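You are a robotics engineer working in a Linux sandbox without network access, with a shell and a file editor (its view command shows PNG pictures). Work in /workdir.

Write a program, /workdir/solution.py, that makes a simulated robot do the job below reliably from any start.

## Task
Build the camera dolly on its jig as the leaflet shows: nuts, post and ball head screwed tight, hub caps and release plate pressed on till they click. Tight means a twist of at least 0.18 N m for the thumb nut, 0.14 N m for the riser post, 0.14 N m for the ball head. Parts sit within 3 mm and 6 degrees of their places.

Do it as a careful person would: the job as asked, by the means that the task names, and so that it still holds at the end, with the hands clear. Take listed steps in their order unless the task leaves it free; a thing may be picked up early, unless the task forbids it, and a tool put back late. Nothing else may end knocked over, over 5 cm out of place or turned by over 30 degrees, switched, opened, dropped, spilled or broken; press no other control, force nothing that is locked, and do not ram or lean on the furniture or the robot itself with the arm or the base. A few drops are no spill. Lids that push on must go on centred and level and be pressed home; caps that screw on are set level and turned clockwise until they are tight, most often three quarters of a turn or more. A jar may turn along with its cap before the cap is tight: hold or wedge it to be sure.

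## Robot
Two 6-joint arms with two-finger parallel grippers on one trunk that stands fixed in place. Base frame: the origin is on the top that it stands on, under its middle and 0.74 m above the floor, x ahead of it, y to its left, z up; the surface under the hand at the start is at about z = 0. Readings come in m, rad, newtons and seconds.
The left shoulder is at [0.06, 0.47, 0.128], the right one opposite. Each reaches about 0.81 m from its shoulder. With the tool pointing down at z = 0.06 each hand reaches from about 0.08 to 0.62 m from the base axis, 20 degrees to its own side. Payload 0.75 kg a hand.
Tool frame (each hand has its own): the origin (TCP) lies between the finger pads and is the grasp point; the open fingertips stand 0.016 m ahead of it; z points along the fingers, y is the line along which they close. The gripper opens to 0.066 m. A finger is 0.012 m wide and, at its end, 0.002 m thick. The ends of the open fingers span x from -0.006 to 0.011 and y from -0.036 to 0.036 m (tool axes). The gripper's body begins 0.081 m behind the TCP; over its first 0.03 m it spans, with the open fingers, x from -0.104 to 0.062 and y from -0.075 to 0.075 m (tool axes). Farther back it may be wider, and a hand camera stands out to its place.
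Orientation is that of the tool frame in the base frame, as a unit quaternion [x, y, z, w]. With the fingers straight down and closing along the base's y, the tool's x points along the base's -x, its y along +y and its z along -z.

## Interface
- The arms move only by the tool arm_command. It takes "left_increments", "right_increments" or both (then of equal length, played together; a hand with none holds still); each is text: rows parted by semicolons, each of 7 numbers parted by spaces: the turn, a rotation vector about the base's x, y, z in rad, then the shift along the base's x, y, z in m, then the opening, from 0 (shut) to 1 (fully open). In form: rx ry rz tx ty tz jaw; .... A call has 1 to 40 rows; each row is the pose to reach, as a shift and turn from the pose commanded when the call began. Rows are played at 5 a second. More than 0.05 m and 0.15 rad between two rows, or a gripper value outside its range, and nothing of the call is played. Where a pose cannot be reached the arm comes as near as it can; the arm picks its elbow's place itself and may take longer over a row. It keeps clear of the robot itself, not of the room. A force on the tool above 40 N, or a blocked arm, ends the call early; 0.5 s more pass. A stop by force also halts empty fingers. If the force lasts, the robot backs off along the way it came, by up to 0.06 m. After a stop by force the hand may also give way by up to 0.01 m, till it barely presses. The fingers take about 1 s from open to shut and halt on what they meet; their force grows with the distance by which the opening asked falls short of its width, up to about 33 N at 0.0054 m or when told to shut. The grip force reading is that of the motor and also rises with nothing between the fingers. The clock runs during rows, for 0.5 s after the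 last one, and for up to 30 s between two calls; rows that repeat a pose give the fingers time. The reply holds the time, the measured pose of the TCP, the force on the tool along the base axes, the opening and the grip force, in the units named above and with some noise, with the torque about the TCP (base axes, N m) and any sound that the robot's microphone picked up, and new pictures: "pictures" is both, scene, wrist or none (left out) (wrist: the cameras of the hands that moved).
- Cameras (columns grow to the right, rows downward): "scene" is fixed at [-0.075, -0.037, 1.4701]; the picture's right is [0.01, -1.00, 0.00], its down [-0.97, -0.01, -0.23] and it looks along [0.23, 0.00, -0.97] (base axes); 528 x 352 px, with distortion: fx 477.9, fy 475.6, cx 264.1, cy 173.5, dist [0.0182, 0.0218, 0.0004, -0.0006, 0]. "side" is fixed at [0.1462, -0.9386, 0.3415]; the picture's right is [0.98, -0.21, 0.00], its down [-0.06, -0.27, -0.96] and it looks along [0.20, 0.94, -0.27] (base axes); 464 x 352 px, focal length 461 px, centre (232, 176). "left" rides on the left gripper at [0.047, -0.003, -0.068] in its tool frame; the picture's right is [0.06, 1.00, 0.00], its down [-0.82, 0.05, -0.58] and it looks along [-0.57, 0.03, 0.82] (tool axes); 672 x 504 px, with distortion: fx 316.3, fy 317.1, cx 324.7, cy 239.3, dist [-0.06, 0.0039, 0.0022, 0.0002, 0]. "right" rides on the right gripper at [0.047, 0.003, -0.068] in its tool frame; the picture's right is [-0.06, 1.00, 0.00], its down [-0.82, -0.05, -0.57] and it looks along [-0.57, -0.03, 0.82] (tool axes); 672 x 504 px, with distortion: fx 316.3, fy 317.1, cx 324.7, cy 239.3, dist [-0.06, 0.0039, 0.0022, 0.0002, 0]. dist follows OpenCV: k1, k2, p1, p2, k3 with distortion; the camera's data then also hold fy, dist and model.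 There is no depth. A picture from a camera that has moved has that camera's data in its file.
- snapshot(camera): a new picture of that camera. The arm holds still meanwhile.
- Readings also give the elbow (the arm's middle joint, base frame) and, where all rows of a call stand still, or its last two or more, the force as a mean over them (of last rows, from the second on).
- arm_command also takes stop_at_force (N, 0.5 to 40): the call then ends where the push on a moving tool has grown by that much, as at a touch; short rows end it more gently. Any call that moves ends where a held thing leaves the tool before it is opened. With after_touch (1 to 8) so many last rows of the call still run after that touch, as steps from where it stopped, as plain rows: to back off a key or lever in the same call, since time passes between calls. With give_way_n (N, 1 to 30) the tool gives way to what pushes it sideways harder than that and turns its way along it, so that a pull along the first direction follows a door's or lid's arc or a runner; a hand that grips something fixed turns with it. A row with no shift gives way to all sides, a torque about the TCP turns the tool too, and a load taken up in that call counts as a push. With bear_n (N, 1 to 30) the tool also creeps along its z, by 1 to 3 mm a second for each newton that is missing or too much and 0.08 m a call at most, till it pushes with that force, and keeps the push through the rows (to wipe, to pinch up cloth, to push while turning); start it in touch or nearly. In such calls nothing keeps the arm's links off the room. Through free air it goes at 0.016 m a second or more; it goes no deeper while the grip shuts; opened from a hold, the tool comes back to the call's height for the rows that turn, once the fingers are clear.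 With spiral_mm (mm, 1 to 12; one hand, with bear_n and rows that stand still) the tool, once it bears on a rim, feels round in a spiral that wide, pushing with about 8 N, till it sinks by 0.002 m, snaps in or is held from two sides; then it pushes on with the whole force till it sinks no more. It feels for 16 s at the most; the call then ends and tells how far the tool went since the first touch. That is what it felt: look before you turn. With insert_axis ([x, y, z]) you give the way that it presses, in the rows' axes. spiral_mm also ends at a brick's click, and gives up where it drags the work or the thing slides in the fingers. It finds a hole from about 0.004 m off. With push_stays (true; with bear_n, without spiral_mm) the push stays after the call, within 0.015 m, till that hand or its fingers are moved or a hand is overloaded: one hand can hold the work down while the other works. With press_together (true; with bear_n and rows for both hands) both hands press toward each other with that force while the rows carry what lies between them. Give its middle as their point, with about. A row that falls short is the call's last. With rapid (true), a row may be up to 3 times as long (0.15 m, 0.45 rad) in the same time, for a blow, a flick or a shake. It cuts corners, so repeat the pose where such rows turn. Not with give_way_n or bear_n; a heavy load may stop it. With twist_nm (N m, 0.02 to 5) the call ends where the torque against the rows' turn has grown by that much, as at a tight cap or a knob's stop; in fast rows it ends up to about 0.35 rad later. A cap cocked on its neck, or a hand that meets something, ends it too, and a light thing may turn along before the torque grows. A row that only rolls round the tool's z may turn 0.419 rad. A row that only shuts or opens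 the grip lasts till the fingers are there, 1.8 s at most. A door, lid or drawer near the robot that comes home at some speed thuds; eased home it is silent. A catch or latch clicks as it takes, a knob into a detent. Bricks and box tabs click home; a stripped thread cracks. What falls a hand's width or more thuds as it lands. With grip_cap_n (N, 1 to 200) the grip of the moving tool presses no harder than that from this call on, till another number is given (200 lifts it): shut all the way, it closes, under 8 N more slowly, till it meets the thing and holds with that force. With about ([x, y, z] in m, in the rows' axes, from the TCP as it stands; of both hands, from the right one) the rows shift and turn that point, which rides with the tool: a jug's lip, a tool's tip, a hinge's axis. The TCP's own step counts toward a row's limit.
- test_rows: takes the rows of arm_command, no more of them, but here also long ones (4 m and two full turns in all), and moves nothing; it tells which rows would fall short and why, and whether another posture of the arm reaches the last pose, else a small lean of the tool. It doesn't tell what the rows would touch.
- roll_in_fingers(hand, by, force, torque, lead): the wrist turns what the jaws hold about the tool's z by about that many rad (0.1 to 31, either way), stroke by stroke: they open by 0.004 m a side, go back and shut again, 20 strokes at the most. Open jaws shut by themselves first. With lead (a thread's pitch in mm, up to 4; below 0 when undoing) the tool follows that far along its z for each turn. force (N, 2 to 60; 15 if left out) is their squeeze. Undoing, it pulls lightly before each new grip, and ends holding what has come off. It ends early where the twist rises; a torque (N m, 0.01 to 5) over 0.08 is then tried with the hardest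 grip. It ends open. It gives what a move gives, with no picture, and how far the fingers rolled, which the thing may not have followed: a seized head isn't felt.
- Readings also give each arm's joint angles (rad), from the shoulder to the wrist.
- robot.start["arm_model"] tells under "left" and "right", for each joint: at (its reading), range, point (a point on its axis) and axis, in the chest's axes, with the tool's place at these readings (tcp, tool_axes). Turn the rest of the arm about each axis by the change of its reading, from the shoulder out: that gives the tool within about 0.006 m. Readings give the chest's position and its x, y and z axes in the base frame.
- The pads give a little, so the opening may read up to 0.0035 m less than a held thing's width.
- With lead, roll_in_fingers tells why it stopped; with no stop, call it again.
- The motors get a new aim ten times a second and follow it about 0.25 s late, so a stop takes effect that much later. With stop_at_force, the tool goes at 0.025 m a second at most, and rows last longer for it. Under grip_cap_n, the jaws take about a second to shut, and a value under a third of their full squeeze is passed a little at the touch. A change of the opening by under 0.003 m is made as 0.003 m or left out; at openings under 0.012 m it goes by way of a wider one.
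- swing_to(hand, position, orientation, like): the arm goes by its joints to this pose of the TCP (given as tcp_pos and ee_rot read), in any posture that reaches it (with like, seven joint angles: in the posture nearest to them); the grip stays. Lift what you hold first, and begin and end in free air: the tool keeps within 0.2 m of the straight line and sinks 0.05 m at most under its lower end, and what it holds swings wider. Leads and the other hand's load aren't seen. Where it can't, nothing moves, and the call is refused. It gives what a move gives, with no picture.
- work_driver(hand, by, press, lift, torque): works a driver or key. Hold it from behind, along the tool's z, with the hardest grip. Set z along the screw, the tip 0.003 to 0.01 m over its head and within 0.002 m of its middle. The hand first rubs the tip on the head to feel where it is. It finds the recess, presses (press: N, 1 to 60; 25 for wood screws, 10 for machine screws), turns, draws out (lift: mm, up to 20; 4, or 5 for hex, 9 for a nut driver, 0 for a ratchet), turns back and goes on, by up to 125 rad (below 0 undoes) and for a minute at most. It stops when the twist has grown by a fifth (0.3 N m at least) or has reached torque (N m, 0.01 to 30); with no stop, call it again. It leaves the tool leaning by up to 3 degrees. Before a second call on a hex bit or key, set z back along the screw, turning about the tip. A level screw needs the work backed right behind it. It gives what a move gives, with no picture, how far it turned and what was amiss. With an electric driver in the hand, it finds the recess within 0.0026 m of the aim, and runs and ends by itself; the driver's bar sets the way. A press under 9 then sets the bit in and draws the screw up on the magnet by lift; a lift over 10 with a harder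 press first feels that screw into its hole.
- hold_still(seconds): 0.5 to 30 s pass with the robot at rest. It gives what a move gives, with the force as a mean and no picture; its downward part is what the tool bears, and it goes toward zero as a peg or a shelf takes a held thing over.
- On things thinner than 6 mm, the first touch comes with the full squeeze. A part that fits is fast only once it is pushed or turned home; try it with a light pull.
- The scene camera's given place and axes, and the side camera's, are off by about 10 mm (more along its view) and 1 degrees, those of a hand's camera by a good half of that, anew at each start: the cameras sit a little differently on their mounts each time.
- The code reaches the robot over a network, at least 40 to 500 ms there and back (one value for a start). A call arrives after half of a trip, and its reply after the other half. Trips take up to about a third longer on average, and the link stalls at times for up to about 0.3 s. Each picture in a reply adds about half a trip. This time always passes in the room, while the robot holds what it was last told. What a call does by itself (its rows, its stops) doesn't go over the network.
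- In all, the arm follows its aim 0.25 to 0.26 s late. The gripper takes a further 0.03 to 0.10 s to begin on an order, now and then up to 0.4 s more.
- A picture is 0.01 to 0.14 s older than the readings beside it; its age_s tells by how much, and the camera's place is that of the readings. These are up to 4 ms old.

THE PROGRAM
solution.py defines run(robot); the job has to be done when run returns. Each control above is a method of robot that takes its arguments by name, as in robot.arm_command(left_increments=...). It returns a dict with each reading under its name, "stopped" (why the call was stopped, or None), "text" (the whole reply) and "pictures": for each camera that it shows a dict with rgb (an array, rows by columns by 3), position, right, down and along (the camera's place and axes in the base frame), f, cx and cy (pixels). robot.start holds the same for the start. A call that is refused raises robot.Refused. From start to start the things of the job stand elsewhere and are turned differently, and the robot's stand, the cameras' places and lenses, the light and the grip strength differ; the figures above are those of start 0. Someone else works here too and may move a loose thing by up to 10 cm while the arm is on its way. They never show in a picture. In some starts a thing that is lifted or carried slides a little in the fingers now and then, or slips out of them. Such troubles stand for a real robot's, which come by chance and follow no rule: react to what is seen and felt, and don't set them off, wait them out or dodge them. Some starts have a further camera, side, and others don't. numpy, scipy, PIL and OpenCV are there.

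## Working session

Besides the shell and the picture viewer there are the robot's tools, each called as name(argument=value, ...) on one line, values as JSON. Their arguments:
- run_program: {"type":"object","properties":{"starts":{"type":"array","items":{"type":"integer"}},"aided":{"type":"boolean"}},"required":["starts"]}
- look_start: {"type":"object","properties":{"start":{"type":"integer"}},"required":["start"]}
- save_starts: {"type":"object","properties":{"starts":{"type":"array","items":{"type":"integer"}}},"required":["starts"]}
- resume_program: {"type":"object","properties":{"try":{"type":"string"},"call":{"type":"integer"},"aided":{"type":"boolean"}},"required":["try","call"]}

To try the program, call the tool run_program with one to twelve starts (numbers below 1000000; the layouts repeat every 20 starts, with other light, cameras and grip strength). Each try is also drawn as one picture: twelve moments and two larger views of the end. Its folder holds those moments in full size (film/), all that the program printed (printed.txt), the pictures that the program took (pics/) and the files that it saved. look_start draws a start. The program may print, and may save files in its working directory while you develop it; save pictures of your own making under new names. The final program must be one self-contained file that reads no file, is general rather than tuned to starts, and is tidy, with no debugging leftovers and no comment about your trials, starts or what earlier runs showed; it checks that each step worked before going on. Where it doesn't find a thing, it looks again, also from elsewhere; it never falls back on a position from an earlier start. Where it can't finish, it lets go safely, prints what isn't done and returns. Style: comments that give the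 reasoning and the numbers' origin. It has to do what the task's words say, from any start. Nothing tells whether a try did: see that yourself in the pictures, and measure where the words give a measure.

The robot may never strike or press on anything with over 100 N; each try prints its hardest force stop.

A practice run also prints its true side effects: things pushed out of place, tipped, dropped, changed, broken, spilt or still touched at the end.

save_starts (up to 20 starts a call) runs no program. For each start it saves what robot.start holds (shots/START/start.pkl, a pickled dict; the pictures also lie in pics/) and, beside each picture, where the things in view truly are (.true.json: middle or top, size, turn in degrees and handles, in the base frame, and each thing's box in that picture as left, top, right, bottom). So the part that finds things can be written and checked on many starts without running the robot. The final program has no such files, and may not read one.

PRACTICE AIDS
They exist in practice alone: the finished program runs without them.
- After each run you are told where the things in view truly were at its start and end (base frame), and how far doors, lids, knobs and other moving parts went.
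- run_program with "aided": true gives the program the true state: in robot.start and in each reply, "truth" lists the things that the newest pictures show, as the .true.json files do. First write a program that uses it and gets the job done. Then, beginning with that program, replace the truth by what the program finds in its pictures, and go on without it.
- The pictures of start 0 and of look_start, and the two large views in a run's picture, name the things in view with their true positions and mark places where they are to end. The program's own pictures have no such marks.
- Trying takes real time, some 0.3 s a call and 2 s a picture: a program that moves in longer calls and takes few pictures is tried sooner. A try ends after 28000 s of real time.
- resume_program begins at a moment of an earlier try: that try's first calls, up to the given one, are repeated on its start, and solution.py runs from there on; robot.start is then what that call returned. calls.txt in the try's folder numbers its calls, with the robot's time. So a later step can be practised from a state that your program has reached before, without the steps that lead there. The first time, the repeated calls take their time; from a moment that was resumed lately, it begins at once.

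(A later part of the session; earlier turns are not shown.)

```bash
cd /workdir; python3 - <<'E'
import pickle, json, numpy as np, cv2
for i in range(20):
    s=pickle.load(open(f'shots/{i}/start.pkl','rb'))
    th={}
    for c in s['pictures']:
        t=json.load(open(f'shots/{i}/pics/000_{c}.true.json'))
        for x in t['things']:
            th[(x['name'],tuple(x['centre']))]=x
    print('START',i,list(s['pictures']), s['left_tcp_pos'], s['right_tcp_pos'], s['arm_model']['left']['point'][1], s['arm_model']['right']['point'][1], s['chest position'])
    for k in sorted(th):
        x=th[k]
        print('   ',x['name'],x['centre'],x['size'],x['yaw'],x['tilt'],x['foot_top_z'], {a:b for a,b in x.items() if a not in ('name','centre','size','yaw','tilt','foot_top_z','box')} or '')
E
```

```text
START 0 ['scene', 'right', 'left', 'side'] [0.3179, 0.1568, 0.2447] [0.2816, -0.0706, 0.2715] [0.06, 0.47, 0.0] [0.06, -0.47, 0.0] [-0.0001, -0.0001, 0.128]
    ball head [0.494, -0.363, 0.023] [0.048, 0.044, 0.057] -126.0 78 [-0.01, 0.056] 
    dolly axle [0.35, 0.089, 0.019] [0.117, 0.022, 0.016] 161.0 0 [0.011, 0.027] 
    dolly axle [0.433, -0.2, 0.019] [0.117, 0.022, 0.016] -132.0 0 [0.011, 0.027] 
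    dolly deck [0.315, 0.025, 0.051] [0.064, 0.17, 0.036] -90.0 0 [0.033, 0.069] 
    hub cap [0.235, -0.195, 0.019] [0.016, 0.016, 0.016] 19.0 90 [0.011, 0.027] 
    hub cap [0.235, -0.125, 0.019] [0.016, 0.016, 0.016] 19.0 90 [0.011, 0.027] 
    hub cap [0.235, 0.175, 0.019] [0.016, 0.016, 0.016] 19.0 90 [0.011, 0.027] 
    hub cap [0.235, 0.245, 0.019] [0.016, 0.016, 0.016] 19.0 90 [0.011, 0.027] 
    release plate [0.148, -0.149, 0.007] [0.04, 0.034, 0.014] 2.0 0 [0.0, 0.015] 
    riser post [0.439, 0.389, 0.024] [0.025, 0.025, 0.044] 122.0 90 [0.011, 0.036] 
    skate wheel [0.32, -0.195, 0.037] [0.052, 0.052, 0.022] 0.0 90 [0.011, 0.063] 
    skate wheel [0.32, -0.125, 0.037] [0.052, 0.052, 0.022] 0.0 90 [0.011, 0.063] 
    skate wheel [0.32, 0.175, 0.037] [0.052, 0.052, 0.022] 0.0 90 [0.011, 0.063] 
    skate wheel [0.32, 0.245, 0.037] [0.052, 0.052, 0.022] 0.0 90 [0.011, 0.063] 
    thumb nut [0.188, 0.256, 0.018] [0.027, 0.027, 0.014] 120.0 0 [0.011, 0.025] 
    thumb nut [0.291, -0.383, 0.012] [0.027, 0.027, 0.014] 86.0 48 [-0.003, 0.028] 
START 1 ['scene', 'right', 'left', 'side'] [0.3258, 0.1378, 0.2452] [0.3409, -0.0963, 0.2446] [0.06, 0.47, 0.0] [0.06, -0.47, 0.0] [-0.0, -0.0001, 0.128]
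    ball head [0.372, -0.371, 0.029] [0.048, 0.044, 0.057] 167.0 79 [0.002, 0.056] 
    dolly axle [0.452, 0.173, 0.019] [0.117, 0.022, 0.016] -108.0 0 [0.011, 0.027] 
    dolly axle [0.474, -0.298, 0.015] [0.117, 0.022, 0.016] 113.0 18 [-0.003, 0.033] 
    dolly deck [0.315, 0.025, 0.051] [0.064, 0.17, 0.036] -90.0 0 [0.033, 0.069] 
    hub cap [0.235, -0.195, 0.019] [0.016, 0.016, 0.016] 19.0 90 [0.011, 0.027] 
    hub cap [0.235, -0.125, 0.019] [0.016, 0.016, 0.016] 19.0 90 [0.011, 0.027] 
    hub cap [0.235, 0.175, 0.019] [0.016, 0.016, 0.016] 19.0 90 [0.011, 0.027] 
    hub cap [0.235, 0.245, 0.019] [0.016, 0.016, 0.016] 19.0 90 [0.011, 0.027] 
    release plate [0.143, -0.078, 0.007] [0.04, 0.034, 0.014] -139.0 0 [0.0, 0.015] 
    riser post [0.274, 0.304, 0.024] [0.025, 0.025, 0.044] -79.0 90 [0.011, 0.036] 
    skate wheel [0.32, -0.195, 0.037] [0.052, 0.052, 0.022] 0.0 90 [0.011, 0.063] 
    skate wheel [0.32, -0.125, 0.037] [0.052, 0.052, 0.022] 0.0 90 [0.011, 0.063] 
    skate wheel [0.32, 0.175, 0.037] [0.052, 0.052, 0.022] 0.0 90 [0.011, 0.063] 
    skate wheel [0.32, 0.245, 0.037] [0.052, 0.052, 0.022] 0.0 90 [0.011, 0.063] 
    thumb nut [0.185, 0.282, 0.018] [0.027, 0.027, 0.014] -119.0 0 [0.011, 0.025] 
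    thumb nut [0.306, -0.325, 0.018] [0.027, 0.027, 0.014] -122.0 0 [0.011, 0.025] 
START 2 ['scene', 'right', 'left', 'side'] [0.3126, 0.1671, 0.2457] [0.3202, -0.151, 0.2445] [0.06, 0.47, 0.0] [0.06, -0.47, 0.0] [-0.0001, -0.0, 0.128]
    ball head [0.524, -0.245, 0.025] [0.048, 0.044, 0.057] -84.0 70 [-0.005, 0.056] 
    dolly axle [0.465, -0.215, 0.019] [0.117, 0.022, 0.016] -90.0 0 [0.011, 0.027] 
    dolly axle [0.47, 0.094, 0.019] [0.117, 0.022, 0.016] 27.0 0 [0.011, 0.027] 
    dolly deck [0.365, -0.025, 0.051] [0.064, 0.17, 0.036] -90.0 0 [0.033, 0.069] 
    hub cap [0.285, -0.245, 0.019] [0.016, 0.016, 0.016] 19.0 90 [0.011, 0.027] 
    hub cap [0.285, -0.175, 0.019] [0.016, 0.016, 0.016] 19.0 90 [0.011, 0.027] 
    hub cap [0.285, 0.125, 0.019] [0.016, 0.016, 0.016] 19.0 90 [0.011, 0.027] 
    hub cap [0.285, 0.195, 0.019] [0.016, 0.016, 0.016] 19.0 90 [0.011, 0.027] 
    release plate [0.25, -0.107, 0.018] [0.04, 0.034, 0.014] -137.0 0 [0.011, 0.026] 
    riser post [0.463, 0.34, 0.024] [0.025, 0.025, 0.044] 59.0 90 [0.011, 0.036] 
    skate wheel [0.37, -0.245, 0.037] [0.052, 0.052, 0.022] 0.0 90 [0.011, 0.063] 
    skate wheel [0.37, -0.175, 0.037] [0.052, 0.052, 0.022] 0.0 90 [0.011, 0.063] 
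    skate wheel [0.37, 0.125, 0.037] [0.052, 0.052, 0.022] 0.0 90 [0.011, 0.063] 
    skate wheel [0.37, 0.195, 0.037] [0.052, 0.052, 0.022] 0.0 90 [0.011, 0.063] 
    thumb nut [0.388, -0.438, 0.014] [0.027, 0.027, 0.014] 4.0 90 [-0.005, 0.032] 
    thumb nut [0.393, 0.39, 0.014] [0.027, 0.027, 0.014] 5.0 90 [-0.005, 0.032] 
START 3 ['scene', 'right', 'left', 'side'] [0.3292, 0.1309, 0.2438] [0.332, -0.1248, 0.2439] [0.06, 0.47, 0.0] [0.06, -0.47, 0.0] [-0.0, -0.0002, 0.128]
    ball head [0.504, -0.285, 0.02] [0.048, 0.044, 0.057] -108.0 83 [-0.005, 0.045] 
    dolly axle [0.375, -0.416, 0.019] [0.117, 0.022, 0.016] -81.0 0 [0.011, 0.027] 
    dolly axle [0.464, 0.234, 0.018] [0.117, 0.022, 0.016] -155.0 14 [-0.003, 0.04] 
    dolly deck [0.315, -0.025, 0.051] [0.064, 0.17, 0.036] -90.0 0 [0.033, 0.069] 
    hub cap [0.235, -0.245, 0.019] [0.016, 0.016, 0.016] 19.0 90 [0.011, 0.027] 
    hub cap [0.235, -0.175, 0.019] [0.016, 0.016, 0.016] 19.0 90 [0.011, 0.027] 
    hub cap [0.235, 0.125, 0.019] [0.016, 0.016, 0.016] 19.0 90 [0.011, 0.027] 
    hub cap [0.235, 0.195, 0.019] [0.016, 0.016, 0.016] 19.0 90 [0.011, 0.027] 
    release plate [0.241, -0.298, 0.018] [0.04, 0.034, 0.014] 100.0 0 [0.011, 0.026] 
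    riser post [0.249, 0.325, 0.024] [0.025, 0.025, 0.044] -156.0 90 [0.011, 0.036] 
    skate wheel [0.32, -0.245, 0.037] [0.052, 0.052, 0.022] 0.0 90 [0.011, 0.063] 
    skate wheel [0.32, -0.175, 0.037] [0.052, 0.052, 0.022] 0.0 90 [0.011, 0.063] 
    skate wheel [0.32, 0.125, 0.037] [0.052, 0.052, 0.022] 0.0 90 [0.011, 0.063] 
    skate wheel [0.32, 0.195, 0.037] [0.052, 0.052, 0.022] 0.0 90 [0.011, 0.063] 
    thumb nut [0.274, 0.255, 0.018] [0.027, 0.027, 0.014] 99.0 0 [0.011, 0.025] 
    thumb nut [0.43, -0.433, 0.012] [0.027, 0.027, 0.014] 2.0 49 [-0.003, 0.027] 
START 4 ['scene', 'right', 'left', 'side'] [0.3214, 0.1495, 0.2446] [0.3265, -0.1377, 0.2443] [0.06, 0.47, 0.0] [0.06, -0.47, 0.0] [0.0001, -0.0001, 0.1281]
    ball head [0.487, -0.293, 0.024] [0.048, 0.044, 0.057] -126.0 74 [-0.013, 0.061] 
    dolly axle [0.415, -0.215, 0.019] [0.117, 0.022, 0.016] -90.0 0 [0.011, 0.027] 
    dolly axle [0.423, 0.09, 0.019] [0.117, 0.022, 0.016] 60.0 0 [0.011, 0.027] 
    dolly deck [0.315, -0.025, 0.051] [0.064, 0.17, 0.036] -90.0 0 [0.033, 0.069] 
    hub cap [0.235, -0.245, 0.019] [0.016, 0.016, 0.016] 19.0 90 [0.011, 0.027] 
    hub cap [0.235, -0.175, 0.019] [0.016, 0.016, 0.016] 19.0 90 [0.011, 0.027] 
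    hub cap [0.235, 0.125, 0.019] [0.016, 0.016, 0.016] 19.0 90 [0.011, 0.027] 
    hub cap [0.235, 0.195, 0.019] [0.016, 0.016, 0.016] 19.0 90 [0.011, 0.027] 
    release plate [0.19, -0.398, 0.018] [0.04, 0.034, 0.014] -104.0 0 [0.011, 0.026] 
    riser post [0.185, 0.181, 0.024] [0.025, 0.025, 0.044] 5.0 90 [0.011, 0.036] 
    skate wheel [0.32, -0.245, 0.037] [0.052, 0.052, 0.022] 0.0 90 [0.011, 0.063] 
    skate wheel [0.32, -0.175, 0.037] [0.052, 0.052, 0.022] 0.0 90 [0.011, 0.063] 
    skate wheel [0.32, 0.125, 0.037] [0.052, 0.052, 0.022] 0.0 90 [0.011, 0.063] 
    skate wheel [0.32, 0.195, 0.037] [0.052, 0.052, 0.022] 0.0 90 [0.011, 0.063] 
    thumb nut [0.251, 0.325, 0.018] [0.027, 0.027, 0.014] 38.0 0 [0.011, 0.025] 
    thumb nut [0.292, -0.308, 0.018] [0.027, 0.027, 0.014] 103.0 0 [0.011, 0.025] 
START 5 ['scene', 'right', 'left', 'side'] [0.3436, 0.0883, 0.244] [0.3321, -0.2546, 0.2461] [0.06, 0.47, 0.0] [0.06, -0.47, 0.0] [0.0001, -0.0, 0.128]
    ball head [0.483, -0.332, 0.02] [0.048, 0.044, 0.057] 17.0 83 [-0.005, 0.045] 
    dolly axle [0.391, -0.336, 0.019] [0.117, 0.022, 0.016] 109.0 0 [0.011, 0.027] 
    dolly axle [0.441, 0.087, 0.019] [0.117, 0.022, 0.016] 86.0 0 [0.011, 0.027] 
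    dolly deck [0.315, -0.075, 0.051] [0.064, 0.17, 0.036] -90.0 0 [0.033, 0.069] 
    hub cap [0.235, -0.295, 0.019] [0.016, 0.016, 0.016] 19.0 90 [0.011, 0.027] 
    hub cap [0.235, -0.225, 0.019] [0.016, 0.016, 0.016] 19.0 90 [0.011, 0.027] 
    hub cap [0.235, 0.075, 0.019] [0.016, 0.016, 0.016] 19.0 90 [0.011, 0.027] 
    hub cap [0.235, 0.145, 0.019] [0.016, 0.016, 0.016] 19.0 90 [0.011, 0.027] 
    release plate [0.181, -0.151, 0.018] [0.04, 0.034, 0.014] 93.0 0 [0.011, 0.026] 
    riser post [0.325, 0.213, 0.024] [0.025, 0.025, 0.044] -39.0 90 [0.011, 0.036] 
    skate wheel [0.32, -0.295, 0.037] [0.052, 0.052, 0.022] 0.0 90 [0.011, 0.063] 
    skate wheel [0.32, -0.225, 0.037] [0.052, 0.052, 0.022] 0.0 90 [0.011, 0.063] 
    skate wheel [0.32, 0.075, 0.037] [0.052, 0.052, 0.022] 0.0 90 [0.011, 0.063] 
    skate wheel [0.32, 0.145, 0.037] [0.052, 0.052, 0.022] 0.0 90 [0.011, 0.063] 
    thumb nut [0.154, 0.073, 0.007] [0.027, 0.027, 0.014] -153.0 0 [0.0, 0.014] 
    thumb nut [0.472, -0.472, 0.009] [0.027, 0.027, 0.014] 123.0 23 [-0.005, 0.023] 
START 6 ['scene', 'right', 'left', 'side'] [0.3475, 0.2336, 0.2451] [0.3483, -0.0653, 0.2432] [0.06, 0.47, 0.0] [0.06, -0.47, 0.0] [-0.0, -0.0002, 0.1279]
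    ball head [0.446, -0.316, 0.028] [0.048, 0.044, 0.057] 101.0 90 [0.0, 0.056] 
    dolly axle [0.387, -0.236, 0.019] [0.117, 0.022, 0.016] 0.0 0 [0.011, 0.027] 
    dolly axle [0.438, 0.244, 0.019] [0.117, 0.022, 0.016] -56.0 0 [0.011, 0.027] 
    dolly deck [0.315, 0.025, 0.051] [0.064, 0.17, 0.036] -90.0 0 [0.033, 0.069] 
    hub cap [0.235, -0.195, 0.019] [0.016, 0.016, 0.016] 19.0 90 [0.011, 0.027] 
    hub cap [0.235, -0.125, 0.019] [0.016, 0.016, 0.016] 19.0 90 [0.011, 0.027] 
    hub cap [0.235, 0.175, 0.019] [0.016, 0.016, 0.016] 19.0 90 [0.011, 0.027] 
    hub cap [0.235, 0.245, 0.019] [0.016, 0.016, 0.016] 19.0 90 [0.011, 0.027] 
    release plate [0.252, -0.247, 0.018] [0.04, 0.034, 0.014] 152.0 0 [0.011, 0.026] 
    riser post [0.448, 0.376, 0.024] [0.025, 0.025, 0.044] 130.0 90 [0.011, 0.036] 
    skate wheel [0.32, -0.195, 0.037] [0.052, 0.052, 0.022] 0.0 90 [0.011, 0.063] 
    skate wheel [0.32, -0.125, 0.037] [0.052, 0.052, 0.022] 0.0 90 [0.011, 0.063] 
    skate wheel [0.32, 0.175, 0.037] [0.052, 0.052, 0.022] 0.0 90 [0.011, 0.063] 
    skate wheel [0.32, 0.245, 0.037] [0.052, 0.052, 0.022] 0.0 90 [0.011, 0.063] 
    thumb nut [0.346, 0.391, 0.018] [0.027, 0.027, 0.014] 111.0 0 [0.011, 0.025] 
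    thumb nut [0.356, -0.313, 0.018] [0.027, 0.027, 0.014] -71.0 0 [0.011, 0.025] 
START 7 ['scene', 'right', 'left', 'side'] [0.3387, 0.2461, 0.2459] [0.351, -0.0504, 0.243] [0.06, 0.47, 0.0] [0.06, -0.47, 0.0] [-0.0, -0.0001, 0.128]
    ball head [0.47, -0.267, 0.028] [0.048, 0.044, 0.057] 18.0 89 [0.0, 0.057] 
    dolly axle [0.415, -0.115, 0.019] [0.117, 0.022, 0.016] -90.0 0 [0.011, 0.027] 
    dolly axle [0.445, 0.175, 0.019] [0.117, 0.022, 0.016] 124.0 0 [0.011, 0.027] 
    dolly deck [0.315, 0.075, 0.051] [0.064, 0.17, 0.036] -90.0 0 [0.033, 0.069] 
    hub cap [0.235, -0.145, 0.019] [0.016, 0.016, 0.016] 19.0 90 [0.011, 0.027] 
    hub cap [0.235, -0.075, 0.019] [0.016, 0.016, 0.016] 19.0 90 [0.011, 0.027] 
    hub cap [0.235, 0.225, 0.019] [0.016, 0.016, 0.016] 19.0 90 [0.011, 0.027] 
    hub cap [0.235, 0.295, 0.019] [0.016, 0.016, 0.016] 19.0 90 [0.011, 0.027] 
    release plate [0.15, -0.164, 0.013] [0.04, 0.034, 0.014] -58.0 15 [0.0, 0.027] 
    riser post [0.369, 0.439, 0.024] [0.025, 0.025, 0.044] 135.0 90 [0.011, 0.036] 
    skate wheel [0.32, -0.145, 0.037] [0.052, 0.052, 0.022] 0.0 90 [0.011, 0.063] 
    skate wheel [0.32, -0.075, 0.037] [0.052, 0.052, 0.022] 0.0 90 [0.011, 0.063] 
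    skate wheel [0.32, 0.225, 0.037] [0.052, 0.052, 0.022] 0.0 90 [0.011, 0.063] 
    skate wheel [0.32, 0.295, 0.037] [0.052, 0.052, 0.022] 0.0 90 [0.011, 0.063] 
    thumb nut [0.231, 0.335, 0.018] [0.027, 0.027, 0.014] -102.0 0 [0.011, 0.025] 
    thumb nut [0.289, -0.302, 0.018] [0.027, 0.027, 0.014] -117.0 0 [0.011, 0.025] 
START 8 ['scene', 'right', 'left', 'side'] [0.3247, 0.1423, 0.2783] [0.3058, -0.1787, 0.2452] [0.06, 0.47, 0.0] [0.06, -0.47, 0.0] [-0.0, 0.0001, 0.128]
    ball head [0.394, -0.413, 0.031] [0.048, 0.044, 0.057] -112.0 83 [0.006, 0.056] 
    dolly axle [0.384, 0.155, 0.019] [0.117, 0.022, 0.016] -82.0 0 [0.011, 0.027] 
    dolly axle [0.497, -0.322, 0.011] [0.117, 0.022, 0.016] -13.0 6 [-0.002, 0.025] 
    dolly deck [0.315, -0.075, 0.051] [0.064, 0.17, 0.036] -90.0 0 [0.033, 0.069] 
    hub cap [0.235, -0.295, 0.019] [0.016, 0.016, 0.016] 19.0 90 [0.011, 0.027] 
    hub cap [0.235, -0.225, 0.019] [0.016, 0.016, 0.016] 19.0 90 [0.011, 0.027] 
    hub cap [0.235, 0.075, 0.019] [0.016, 0.016, 0.016] 19.0 90 [0.011, 0.027] 
    hub cap [0.235, 0.145, 0.019] [0.016, 0.016, 0.016] 19.0 90 [0.011, 0.027] 
    release plate [0.243, -0.355, 0.018] [0.04, 0.034, 0.014] -109.0 0 [0.011, 0.026] 
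    riser post [0.239, 0.254, 0.024] [0.025, 0.025, 0.044] -27.0 90 [0.011, 0.036] 
    skate wheel [0.32, -0.295, 0.037] [0.052, 0.052, 0.022] 0.0 90 [0.011, 0.063] 
    skate wheel [0.32, -0.225, 0.037] [0.052, 0.052, 0.022] 0.0 90 [0.011, 0.063] 
    skate wheel [0.32, 0.075, 0.037] [0.052, 0.052, 0.022] 0.0 90 [0.011, 0.063] 
    skate wheel [0.32, 0.145, 0.037] [0.052, 0.052, 0.022] 0.0 90 [0.011, 0.063] 
    thumb nut [0.3, -0.402, 0.018] [0.027, 0.027, 0.014] -38.0 0 [0.011, 0.025] 
    thumb nut [0.432, 0.268, 0.018] [0.027, 0.027, 0.014] -73.0 0 [0.011, 0.025] 
START 9 ['scene', 'right', 'left', 'side'] [0.3533, 0.3442, 0.3019] [0.3507, -0.0503, 0.2438] [0.06, 0.47, 0.0] [0.06, -0.47, 0.0] [-0.0, -0.0, 0.128]
    ball head [0.491, -0.275, 0.031] [0.048, 0.044, 0.057] 113.0 83 [0.006, 0.056] 
    dolly axle [0.44, -0.189, 0.019] [0.117, 0.022, 0.016] 173.0 0 [0.011, 0.027] 
    dolly axle [0.487, 0.32, 0.019] [0.117, 0.022, 0.016] -125.0 0 [0.011, 0.027] 
    dolly deck [0.365, 0.075, 0.051] [0.064, 0.17, 0.036] -90.0 0 [0.033, 0.069] 
    hub cap [0.285, -0.145, 0.019] [0.016, 0.016, 0.016] 19.0 90 [0.011, 0.027] 
    hub cap [0.285, -0.075, 0.019] [0.016, 0.016, 0.016] 19.0 90 [0.011, 0.027] 
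    hub cap [0.285, 0.225, 0.019] [0.016, 0.016, 0.016] 19.0 90 [0.011, 0.027] 
    hub cap [0.285, 0.295, 0.019] [0.016, 0.016, 0.016] 19.0 90 [0.011, 0.027] 
    release plate [0.191, -0.055, 0.007] [0.04, 0.034, 0.014] -156.0 0 [0.0, 0.015] 
    riser post [0.27, 0.356, 0.024] [0.025, 0.025, 0.044] 147.0 90 [0.011, 0.036] 
    skate wheel [0.37, -0.145, 0.037] [0.052, 0.052, 0.022] 0.0 90 [0.011, 0.063] 
    skate wheel [0.37, -0.075, 0.037] [0.052, 0.052, 0.022] 0.0 90 [0.011, 0.063] 
    skate wheel [0.37, 0.225, 0.037] [0.052, 0.052, 0.022] 0.0 90 [0.011, 0.063] 
    skate wheel [0.37, 0.295, 0.037] [0.052, 0.052, 0.022] 0.0 90 [0.011, 0.063] 
    thumb nut [0.397, -0.309, 0.018] [0.027, 0.027, 0.014] 56.0 0 [0.011, 0.025] 
    thumb nut [0.399, 0.427, 0.018] [0.027, 0.027, 0.014] 143.0 0 [0.011, 0.025] 
START 10 ['scene', 'right', 'left', 'side'] [0.3392, 0.2453, 0.2453] [0.3364, -0.1102, 0.2445] [0.06, 0.47, 0.0] [0.06, -0.47, 0.0] [-0.0002, 0.0001, 0.128]
    ball head [0.446, -0.35, 0.031] [0.048, 0.044, 0.057] 39.0 83 [0.006, 0.056] 
    dolly axle [0.307, 0.104, 0.019] [0.117, 0.022, 0.016] 160.0 0 [0.011, 0.027] 
    dolly axle [0.423, -0.26, 0.019] [0.117, 0.022, 0.016] 179.0 0 [0.011, 0.027] 
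    dolly deck [0.315, 0.025, 0.051] [0.064, 0.17, 0.036] -90.0 0 [0.033, 0.069] 
    hub cap [0.235, -0.195, 0.019] [0.016, 0.016, 0.016] 19.0 90 [0.011, 0.027] 
    hub cap [0.235, -0.125, 0.019] [0.016, 0.016, 0.016] 19.0 90 [0.011, 0.027] 
    hub cap [0.235, 0.175, 0.019] [0.016, 0.016, 0.016] 19.0 90 [0.011, 0.027] 
    hub cap [0.235, 0.245, 0.019] [0.016, 0.016, 0.016] 19.0 90 [0.011, 0.027] 
    release plate [0.166, -0.271, 0.017] [0.04, 0.034, 0.014] 124.0 26 [-0.001, 0.035] 
    riser post [0.31, 0.415, 0.024] [0.025, 0.025, 0.044] -132.0 90 [0.011, 0.036] 
    skate wheel [0.32, -0.195, 0.037] [0.052, 0.052, 0.022] 0.0 90 [0.011, 0.063] 
    skate wheel [0.32, -0.125, 0.037] [0.052, 0.052, 0.022] 0.0 90 [0.011, 0.063] 
    skate wheel [0.32, 0.175, 0.037] [0.052, 0.052, 0.022] 0.0 90 [0.011, 0.063] 
    skate wheel [0.32, 0.245, 0.037] [0.052, 0.052, 0.022] 0.0 90 [0.011, 0.063] 
    thumb nut [0.342, -0.408, 0.007] [0.027, 0.027, 0.014] -5.0 180 [0.0, 0.014] 
    thumb nut [0.436, 0.417, 0.018] [0.027, 0.027, 0.014] -142.0 0 [0.011, 0.025] 
START 11 ['scene', 'right', 'left', 'side'] [0.2877, 0.2073, 0.3204] [0.2807, -0.0735, 0.2695] [0.06, 0.47, 0.0] [0.06, -0.47, 0.0] [-0.0, 0.0, 0.128]
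    ball head [0.402, -0.144, 0.031] [0.048, 0.044, 0.057] 8.0 83 [0.006, 0.056] 
    dolly axle [0.41, 0.191, 0.019] [0.117, 0.022, 0.016] 66.0 0 [0.011, 0.027] 
    dolly axle [0.497, -0.273, 0.011] [0.117, 0.022, 0.016] 126.0 4 [-0.002, 0.023] 
    dolly deck [0.315, 0.075, 0.051] [0.064, 0.17, 0.036] -90.0 0 [0.033, 0.069] 
    hub cap [0.235, -0.145, 0.019] [0.016, 0.016, 0.016] 19.0 90 [0.011, 0.027] 
    hub cap [0.235, -0.075, 0.019] [0.016, 0.016, 0.016] 19.0 90 [0.011, 0.027] 
    hub cap [0.235, 0.225, 0.019] [0.016, 0.016, 0.016] 19.0 90 [0.011, 0.027] 
    hub cap [0.235, 0.295, 0.019] [0.016, 0.016, 0.016] 19.0 90 [0.011, 0.027] 
    release plate [0.166, -0.285, 0.017] [0.04, 0.034, 0.014] 61.0 27 [-0.001, 0.035] 
    riser post [0.499, 0.381, 0.013] [0.025, 0.025, 0.044] -6.0 90 [-0.005, 0.03] 
    skate wheel [0.32, -0.145, 0.037] [0.052, 0.052, 0.022] 0.0 90 [0.011, 0.063] 
    skate wheel [0.32, -0.075, 0.037] [0.052, 0.052, 0.022] 0.0 90 [0.011, 0.063] 
    skate wheel [0.32, 0.225, 0.037] [0.052, 0.052, 0.022] 0.0 90 [0.011, 0.063] 
    skate wheel [0.32, 0.295, 0.037] [0.052, 0.052, 0.022] 0.0 90 [0.011, 0.063] 
    thumb nut [0.162, 0.285, 0.012] [0.027, 0.027, 0.014] -137.0 50 [-0.006, 0.031] 
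    thumb nut [0.346, -0.241, 0.018] [0.027, 0.027, 0.014] -70.0 0 [0.011, 0.025] 
START 12 ['scene', 'right', 'left', 'side'] [0.3289, 0.2591, 0.246] [0.2891, -0.0229, 0.2431] [0.06, 0.47, 0.0] [0.06, -0.47, 0.0] [-0.0, 0.0001, 0.128]
    ball head [0.54, -0.249, 0.02] [0.048, 0.044, 0.057] 37.0 83 [-0.005, 0.045] 
    dolly axle [0.465, -0.165, 0.019] [0.117, 0.022, 0.016] -90.0 0 [0.011, 0.027] 
    dolly axle [0.478, 0.254, 0.019] [0.117, 0.022, 0.016] -14.0 0 [0.011, 0.027] 
    dolly deck [0.365, 0.025, 0.051] [0.064, 0.17, 0.036] -90.0 0 [0.033, 0.069] 
    hub cap [0.285, -0.195, 0.019] [0.016, 0.016, 0.016] 19.0 90 [0.011, 0.027] 
    hub cap [0.285, -0.125, 0.019] [0.016, 0.016, 0.016] 19.0 90 [0.011, 0.027] 
    hub cap [0.285, 0.175, 0.019] [0.016, 0.016, 0.016] 19.0 90 [0.011, 0.027] 
    hub cap [0.285, 0.245, 0.019] [0.016, 0.016, 0.016] 19.0 90 [0.011, 0.027] 
    release plate [0.204, -0.223, 0.014] [0.04, 0.034, 0.014] -54.0 17 [0.0, 0.028] 
    riser post [0.366, 0.37, 0.024] [0.025, 0.025, 0.044] -17.0 90 [0.011, 0.036] 
    skate wheel [0.37, -0.195, 0.037] [0.052, 0.052, 0.022] 0.0 90 [0.011, 0.063] 
    skate wheel [0.37, -0.125, 0.037] [0.052, 0.052, 0.022] 0.0 90 [0.011, 0.063] 
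    skate wheel [0.37, 0.175, 0.037] [0.052, 0.052, 0.022] 0.0 90 [0.011, 0.063] 
    skate wheel [0.37, 0.245, 0.037] [0.052, 0.052, 0.022] 0.0 90 [0.011, 0.063] 
    thumb nut [0.29, 0.389, 0.018] [0.027, 0.027, 0.014] 123.0 0 [0.011, 0.025] 
    thumb nut [0.396, -0.317, 0.018] [0.027, 0.027, 0.014] -55.0 0 [0.011, 0.025] 
START 13 ['scene', 'right', 'left', 'side'] [0.3339, 0.1197, 0.2756] [0.3334, -0.1189, 0.2654] [0.06, 0.47, 0.0] [0.06, -0.47, 0.0] [0.0, -0.0002, 0.128]
    ball head [0.54, -0.378, 0.02] [0.048, 0.044, 0.057] 92.0 83 [-0.005, 0.045] 
    dolly axle [0.435, 0.064, 0.019] [0.117, 0.022, 0.016] -178.0 0 [0.011, 0.027] 
    dolly axle [0.465, -0.241, 0.019] [0.117, 0.022, 0.016] 139.0 0 [0.011, 0.027] 
    dolly deck [0.365, -0.025, 0.051] [0.064, 0.17, 0.036] -90.0 0 [0.033, 0.069] 
    hub cap [0.285, -0.245, 0.019] [0.016, 0.016, 0.016] 19.0 90 [0.011, 0.027] 
    hub cap [0.285, -0.175, 0.019] [0.016, 0.016, 0.016] 19.0 90 [0.011, 0.027] 
    hub cap [0.285, 0.125, 0.019] [0.016, 0.016, 0.016] 19.0 90 [0.011, 0.027] 
    hub cap [0.285, 0.195, 0.019] [0.016, 0.016, 0.016] 19.0 90 [0.011, 0.027] 
    release plate [0.331, -0.38, 0.018] [0.04, 0.034, 0.014] -13.0 0 [0.011, 0.026] 
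    riser post [0.505, 0.285, 0.024] [0.025, 0.025, 0.044] -95.0 90 [0.011, 0.036] 
    skate wheel [0.37, -0.245, 0.037] [0.052, 0.052, 0.022] 0.0 90 [0.011, 0.063] 
    skate wheel [0.37, -0.175, 0.037] [0.052, 0.052, 0.022] 0.0 90 [0.011, 0.063] 
    skate wheel [0.37, 0.125, 0.037] [0.052, 0.052, 0.022] 0.0 90 [0.011, 0.063] 
    skate wheel [0.37, 0.195, 0.037] [0.052, 0.052, 0.022] 0.0 90 [0.011, 0.063] 
    thumb nut [0.272, 0.262, 0.018] [0.027, 0.027, 0.014] 10.0 0 [0.011, 0.025] 
    thumb nut [0.339, -0.316, 0.018] [0.027, 0.027, 0.014] 112.0 0 [0.011, 0.025] 
START 14 ['scene', 'right', 'left', 'side'] [0.3197, 0.1534, 0.2452] [0.3181, -0.1557, 0.2448] [0.06, 0.47, 0.0] [0.06, -0.47, 0.0] [0.0001, -0.0001, 0.128]
    ball head [0.489, -0.343, 0.02] [0.048, 0.044, 0.057] -8.0 83 [-0.005, 0.045] 
    dolly axle [0.477, -0.048, 0.011] [0.117, 0.022, 0.016] 97.0 90 [0.0, 0.022] 
    dolly axle [0.51, -0.248, 0.011] [0.117, 0.022, 0.016] -9.0 5 [-0.002, 0.024] 
    dolly deck [0.315, 0.025, 0.051] [0.064, 0.17, 0.036] -90.0 0 [0.033, 0.069] 
    hub cap [0.235, -0.195, 0.019] [0.016, 0.016, 0.016] 19.0 90 [0.011, 0.027] 
    hub cap [0.235, -0.125, 0.019] [0.016, 0.016, 0.016] 19.0 90 [0.011, 0.027] 
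    hub cap [0.235, 0.175, 0.019] [0.016, 0.016, 0.016] 19.0 90 [0.011, 0.027] 
    hub cap [0.235, 0.245, 0.019] [0.016, 0.016, 0.016] 19.0 90 [0.011, 0.027] 
    release plate [0.255, -0.267, 0.018] [0.04, 0.034, 0.014] -143.0 0 [0.011, 0.026] 
    riser post [0.184, 0.162, 0.024] [0.025, 0.025, 0.044] 52.0 90 [0.006, 0.041] 
    skate wheel [0.32, -0.195, 0.037] [0.052, 0.052, 0.022] 0.0 90 [0.011, 0.063] 
    skate wheel [0.32, -0.125, 0.037] [0.052, 0.052, 0.022] 0.0 90 [0.011, 0.063] 
    skate wheel [0.32, 0.175, 0.037] [0.052, 0.052, 0.022] 0.0 90 [0.011, 0.063] 
    skate wheel [0.32, 0.245, 0.037] [0.052, 0.052, 0.022] 0.0 90 [0.011, 0.063] 
    thumb nut [0.308, 0.39, 0.018] [0.027, 0.027, 0.014] 159.0 0 [0.011, 0.025] 
    thumb nut [0.41, -0.386, 0.009] [0.027, 0.027, 0.014] -102.0 23 [-0.003, 0.022] 
START 15 ['scene', 'right', 'left', 'side'] [0.3252, 0.1421, 0.2815] [0.2796, -0.0775, 0.2694] [0.06, 0.47, 0.0] [0.06, -0.47, 0.0] [0.0001, -0.0002, 0.1277]
    ball head [0.493, -0.227, 0.02] [0.048, 0.044, 0.057] 81.0 83 [-0.005, 0.045] 
    dolly axle [0.371, 0.086, 0.019] [0.117, 0.022, 0.016] 1.0 0 [0.011, 0.027] 
    dolly axle [0.404, -0.226, 0.019] [0.117, 0.022, 0.016] 104.0 0 [0.011, 0.027] 
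    dolly deck [0.315, 0.025, 0.051] [0.064, 0.17, 0.036] -90.0 0 [0.033, 0.069] 
    hub cap [0.235, -0.195, 0.019] [0.016, 0.016, 0.016] 19.0 90 [0.011, 0.027] 
    hub cap [0.235, -0.125, 0.019] [0.016, 0.016, 0.016] 19.0 90 [0.011, 0.027] 
    hub cap [0.235, 0.175, 0.019] [0.016, 0.016, 0.016] 19.0 90 [0.011, 0.027] 
    hub cap [0.235, 0.245, 0.019] [0.016, 0.016, 0.016] 19.0 90 [0.011, 0.027] 
    release plate [0.212, -0.311, 0.018] [0.04, 0.034, 0.014] -49.0 0 [0.011, 0.026] 
    riser post [0.21, 0.356, 0.024] [0.025, 0.025, 0.044] 105.0 90 [0.011, 0.036] 
    skate wheel [0.32, -0.195, 0.037] [0.052, 0.052, 0.022] 0.0 90 [0.011, 0.063] 
    skate wheel [0.32, -0.125, 0.037] [0.052, 0.052, 0.022] 0.0 90 [0.011, 0.063] 
    skate wheel [0.32, 0.175, 0.037] [0.052, 0.052, 0.022] 0.0 90 [0.011, 0.063] 
    skate wheel [0.32, 0.245, 0.037] [0.052, 0.052, 0.022] 0.0 90 [0.011, 0.063] 
    thumb nut [0.173, 0.244, 0.018] [0.027, 0.027, 0.014] -21.0 0 [0.011, 0.025] 
    thumb nut [0.422, -0.389, 0.007] [0.027, 0.027, 0.014] -32.0 0 [0.0, 0.014] 
START 16 ['scene', 'right', 'left', 'side'] [0.3099, 0.1722, 0.2455] [0.3422, -0.0919, 0.2439] [0.06, 0.47, 0.0] [0.06, -0.47, 0.0] [-0.0001, 0.0, 0.1279]
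    ball head [0.549, -0.192, 0.02] [0.048, 0.044, 0.057] 28.0 83 [-0.005, 0.045] 
    dolly axle [0.411, -0.301, 0.019] [0.117, 0.022, 0.016] 86.0 0 [0.011, 0.027] 
    dolly axle [0.508, 0.11, 0.019] [0.117, 0.022, 0.016] 83.0 0 [0.011, 0.027] 
    dolly deck [0.365, 0.075, 0.051] [0.064, 0.17, 0.036] -90.0 0 [0.033, 0.069] 
    hub cap [0.285, -0.145, 0.019] [0.016, 0.016, 0.016] 19.0 90 [0.011, 0.027] 
    hub cap [0.285, -0.075, 0.019] [0.016, 0.016, 0.016] 19.0 90 [0.011, 0.027] 
    hub cap [0.285, 0.225, 0.019] [0.016, 0.016, 0.016] 19.0 90 [0.011, 0.027] 
    hub cap [0.285, 0.295, 0.019] [0.016, 0.016, 0.016] 19.0 90 [0.011, 0.027] 
    release plate [0.227, -0.103, 0.018] [0.04, 0.034, 0.014] 172.0 0 [0.011, 0.026] 
    riser post [0.42, 0.384, 0.024] [0.025, 0.025, 0.044] 144.0 90 [0.011, 0.036] 
    skate wheel [0.37, -0.145, 0.037] [0.052, 0.052, 0.022] 0.0 90 [0.011, 0.063] 
    skate wheel [0.37, -0.075, 0.037] [0.052, 0.052, 0.022] 0.0 90 [0.011, 0.063] 
    skate wheel [0.37, 0.225, 0.037] [0.052, 0.052, 0.022] 0.0 90 [0.011, 0.063] 
    skate wheel [0.37, 0.295, 0.037] [0.052, 0.052, 0.022] 0.0 90 [0.011, 0.063] 
    thumb nut [0.241, 0.262, 0.018] [0.027, 0.027, 0.014] 128.0 0 [0.011, 0.025] 
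    thumb nut [0.352, -0.244, 0.018] [0.027, 0.027, 0.014] -22.0 0 [0.011, 0.025] 
START 17 ['scene', 'right', 'left', 'side'] [0.2802, 0.0765, 0.2719] [0.307, -0.1765, 0.2462] [0.06, 0.47, 0.0] [0.06, -0.47, 0.0] [0.0001, -0.0001, 0.1279]
    ball head [0.363, -0.411, 0.031] [0.048, 0.044, 0.057] 25.0 83 [0.006, 0.056] 
    dolly axle [0.433, 0.152, 0.019] [0.117, 0.022, 0.016] -153.0 0 [0.011, 0.027] 
    dolly axle [0.486, -0.443, 0.008] [0.117, 0.022, 0.016] -79.0 0 [0.0, 0.016] 
    dolly deck [0.315, -0.075, 0.051] [0.064, 0.17, 0.036] -90.0 0 [0.033, 0.069] 
    hub cap [0.235, -0.295, 0.019] [0.016, 0.016, 0.016] 19.0 90 [0.011, 0.027] 
    hub cap [0.235, -0.225, 0.019] [0.016, 0.016, 0.016] 19.0 90 [0.011, 0.027] 
    hub cap [0.235, 0.075, 0.019] [0.016, 0.016, 0.016] 19.0 90 [0.011, 0.027] 
    hub cap [0.235, 0.145, 0.019] [0.016, 0.016, 0.016] 19.0 90 [0.011, 0.027] 
    release plate [0.167, -0.263, 0.017] [0.04, 0.034, 0.014] 158.0 28 [-0.001, 0.035] 
    riser post [0.385, 0.272, 0.024] [0.025, 0.025, 0.044] 28.0 90 [0.011, 0.036] 
    skate wheel [0.32, -0.295, 0.037] [0.052, 0.052, 0.022] 0.0 90 [0.011, 0.063] 
    skate wheel [0.32, -0.225, 0.037] [0.052, 0.052, 0.022] 0.0 90 [0.011, 0.063] 
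    skate wheel [0.32, 0.075, 0.037] [0.052, 0.052, 0.022] 0.0 90 [0.011, 0.063] 
    skate wheel [0.32, 0.145, 0.037] [0.052, 0.052, 0.022] 0.0 90 [0.011, 0.063] 
    thumb nut [0.334, -0.333, 0.018] [0.027, 0.027, 0.014] -177.0 0 [0.011, 0.025] 
    thumb nut [0.469, 0.219, 0.012] [0.027, 0.027, 0.014] 172.0 49 [-0.003, 0.028] 
START 18 ['scene', 'right', 'left', 'side'] [0.3047, 0.1812, 0.2454] [0.3345, -0.1167, 0.2445] [0.06, 0.47, 0.0] [0.06, -0.47, 0.0] [-0.0002, -0.0, 0.1278]
    ball head [0.482, -0.312, 0.031] [0.048, 0.044, 0.057] -175.0 83 [0.006, 0.056] 
    dolly axle [0.479, -0.228, 0.019] [0.117, 0.022, 0.016] 38.0 0 [0.011, 0.027] 
    dolly axle [0.506, 0.193, 0.019] [0.117, 0.022, 0.016] -64.0 0 [0.011, 0.027] 
    dolly deck [0.365, -0.025, 0.051] [0.064, 0.17, 0.036] -90.0 0 [0.033, 0.069] 
    hub cap [0.285, -0.245, 0.019] [0.016, 0.016, 0.016] 19.0 90 [0.011, 0.027] 
    hub cap [0.285, -0.175, 0.019] [0.016, 0.016, 0.016] 19.0 90 [0.011, 0.027] 
    hub cap [0.285, 0.125, 0.019] [0.016, 0.016, 0.016] 19.0 90 [0.011, 0.027] 
    hub cap [0.285, 0.195, 0.019] [0.016, 0.016, 0.016] 19.0 90 [0.011, 0.027] 
    release plate [0.303, -0.292, 0.018] [0.04, 0.034, 0.014] 69.0 0 [0.011, 0.026] 
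    riser post [0.297, 0.272, 0.024] [0.025, 0.025, 0.044] 97.0 90 [0.011, 0.036] 
    skate wheel [0.37, -0.245, 0.037] [0.052, 0.052, 0.022] 0.0 90 [0.011, 0.063] 
    skate wheel [0.37, -0.175, 0.037] [0.052, 0.052, 0.022] 0.0 90 [0.011, 0.063] 
    skate wheel [0.37, 0.125, 0.037] [0.052, 0.052, 0.022] 0.0 90 [0.011, 0.063] 
    skate wheel [0.37, 0.195, 0.037] [0.052, 0.052, 0.022] 0.0 90 [0.011, 0.063] 
    thumb nut [0.353, -0.382, 0.018] [0.027, 0.027, 0.014] 103.0 0 [0.011, 0.025] 
    thumb nut [0.4, 0.305, 0.018] [0.027, 0.027, 0.014] 77.0 0 [0.011, 0.025] 
START 19 ['scene', 'right', 'left', 'side'] [0.3355, 0.1131, 0.2445] [0.3368, -0.1098, 0.2438] [0.06, 0.47, 0.0] [0.06, -0.47, 0.0] [0.0001, 0.0001, 0.1282]
    ball head [0.387, -0.246, 0.031] [0.048, 0.044, 0.057] 119.0 83 [0.006, 0.056] 
    dolly axle [0.419, -0.108, 0.019] [0.117, 0.022, 0.016] 23.0 0 [0.011, 0.027] 
    dolly axle [0.499, -0.23, 0.011] [0.117, 0.022, 0.016] -168.0 5 [-0.002, 0.025] 
    dolly deck [0.315, 0.025, 0.051] [0.064, 0.17, 0.036] -90.0 0 [0.033, 0.069] 
    hub cap [0.235, -0.195, 0.019] [0.016, 0.016, 0.016] 19.0 90 [0.011, 0.027] 
    hub cap [0.235, -0.125, 0.019] [0.016, 0.016, 0.016] 19.0 90 [0.011, 0.027] 
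    hub cap [0.235, 0.175, 0.019] [0.016, 0.016, 0.016] 19.0 90 [0.011, 0.027] 
    hub cap [0.235, 0.245, 0.019] [0.016, 0.016, 0.016] 19.0 90 [0.011, 0.027] 
    release plate [0.167, -0.288, 0.018] [0.04, 0.034, 0.014] 49.0 26 [-0.001, 0.036] 
    riser post [0.349, 0.423, 0.023] [0.025, 0.025, 0.044] -111.0 91 [0.008, 0.038] 
    skate wheel [0.32, -0.195, 0.037] [0.052, 0.052, 0.022] 0.0 90 [0.011, 0.063] 
    skate wheel [0.32, -0.125, 0.037] [0.052, 0.052, 0.022] 0.0 90 [0.011, 0.063] 
    skate wheel [0.32, 0.175, 0.037] [0.052, 0.052, 0.022] 0.0 90 [0.011, 0.063] 
    skate wheel [0.32, 0.245, 0.037] [0.052, 0.052, 0.022] 0.0 90 [0.011, 0.063] 
    thumb nut [0.174, 0.272, 0.018] [0.027, 0.027, 0.014] -143.0 0 [0.011, 0.025] 
    thumb nut [0.429, -0.389, 0.009] [0.027, 0.027, 0.014] 129.0 21 [-0.004, 0.023] 
```

```bash
cd /workdir; mkdir -p v; python3 - <<'E'
import pickle, json, numpy as np, cv2
ims=[]
for i in range(20):
    s=pickle.load(open(f'shots/{i}/start.pkl','rb'))
    im=s['pictures']['scene']['rgb'][...,::-1].copy()
    cv2.putText(im,str(i),(5,20),0,0.7,(0,255,255),2)
    ims.append(cv2.resize(im,(528,352)))
for k in range(2):
    rows=[np.hstack([ims[min(19,k*12+r*3+c)] for c in range(3)]) for r in range(4 if k==0 else 3)]
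    cv2.imwrite(f'v/scenes{k}.png',np.vstack(rows))
E
```

```text
(no output)
```

View /workdir/v/scenes0.png

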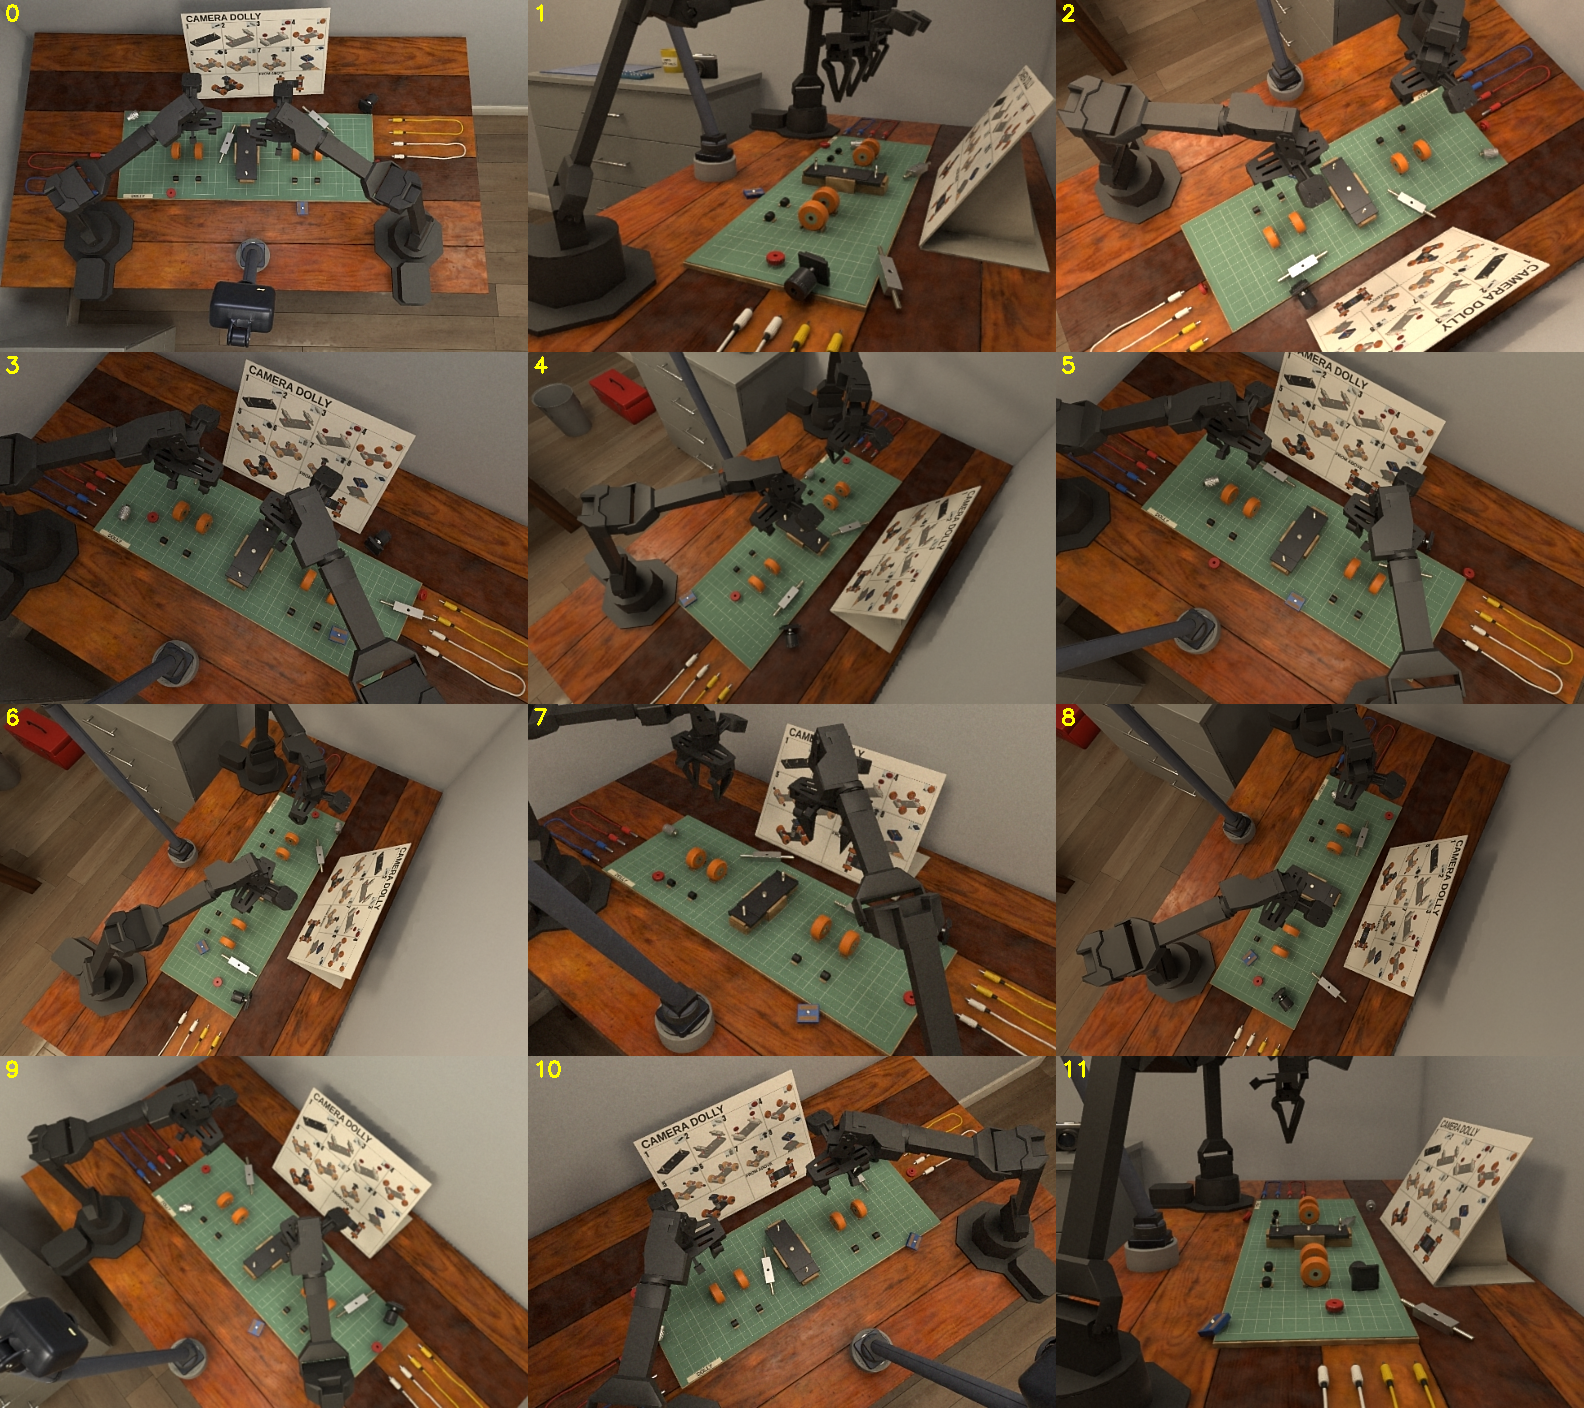

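look_start(start=2)

```text
t: 0.0
left_tcp_pos: [0.3126, 0.1671, 0.2457]
left_ee_rot: [0.0, 1.0, 0.003, -0.003]
left_contact_force: [0.9, 1.2, -0.5]
left_moment: [0.0, -0.02, -0.02]
left_gripper_width: 0.066
left_finger_force: 0.1
left_joint angles: [0.876, 0.129, 0.0, 1.351, 0.0, 1.672, 0.874]
left_elbow: [0.122, 0.3949, 0.418]
right_tcp_pos: [0.3202, -0.151, 0.2445]
right_ee_rot: [-0.001, 1.0, -0.004, -0.004]
right_contact_force: [0.5, 0.3, 0.2]
right_moment: [0.01, -0.01, 0.01]
right_gripper_width: 0.066
right_finger_force: 0.1
right_joint angles: [0.887, 0.194, 0.0, 1.265, 0.002, 1.696, 0.883]
right_elbow: [0.133, -0.3799, 0.411]
chest position: [-0.0001, -0.0, 0.128]
chest axes: [[1.0, 0.0, 0.0], [0.0, 1.0, 0.0], [0.0, 0.0, 1.0]]
pictures: runs/002_start2/pics/000_scene.png, runs/002_start2/pics/000_right.png, runs/002_start2/pics/000_left.png, runs/002_start2/pics/000_side.png
```

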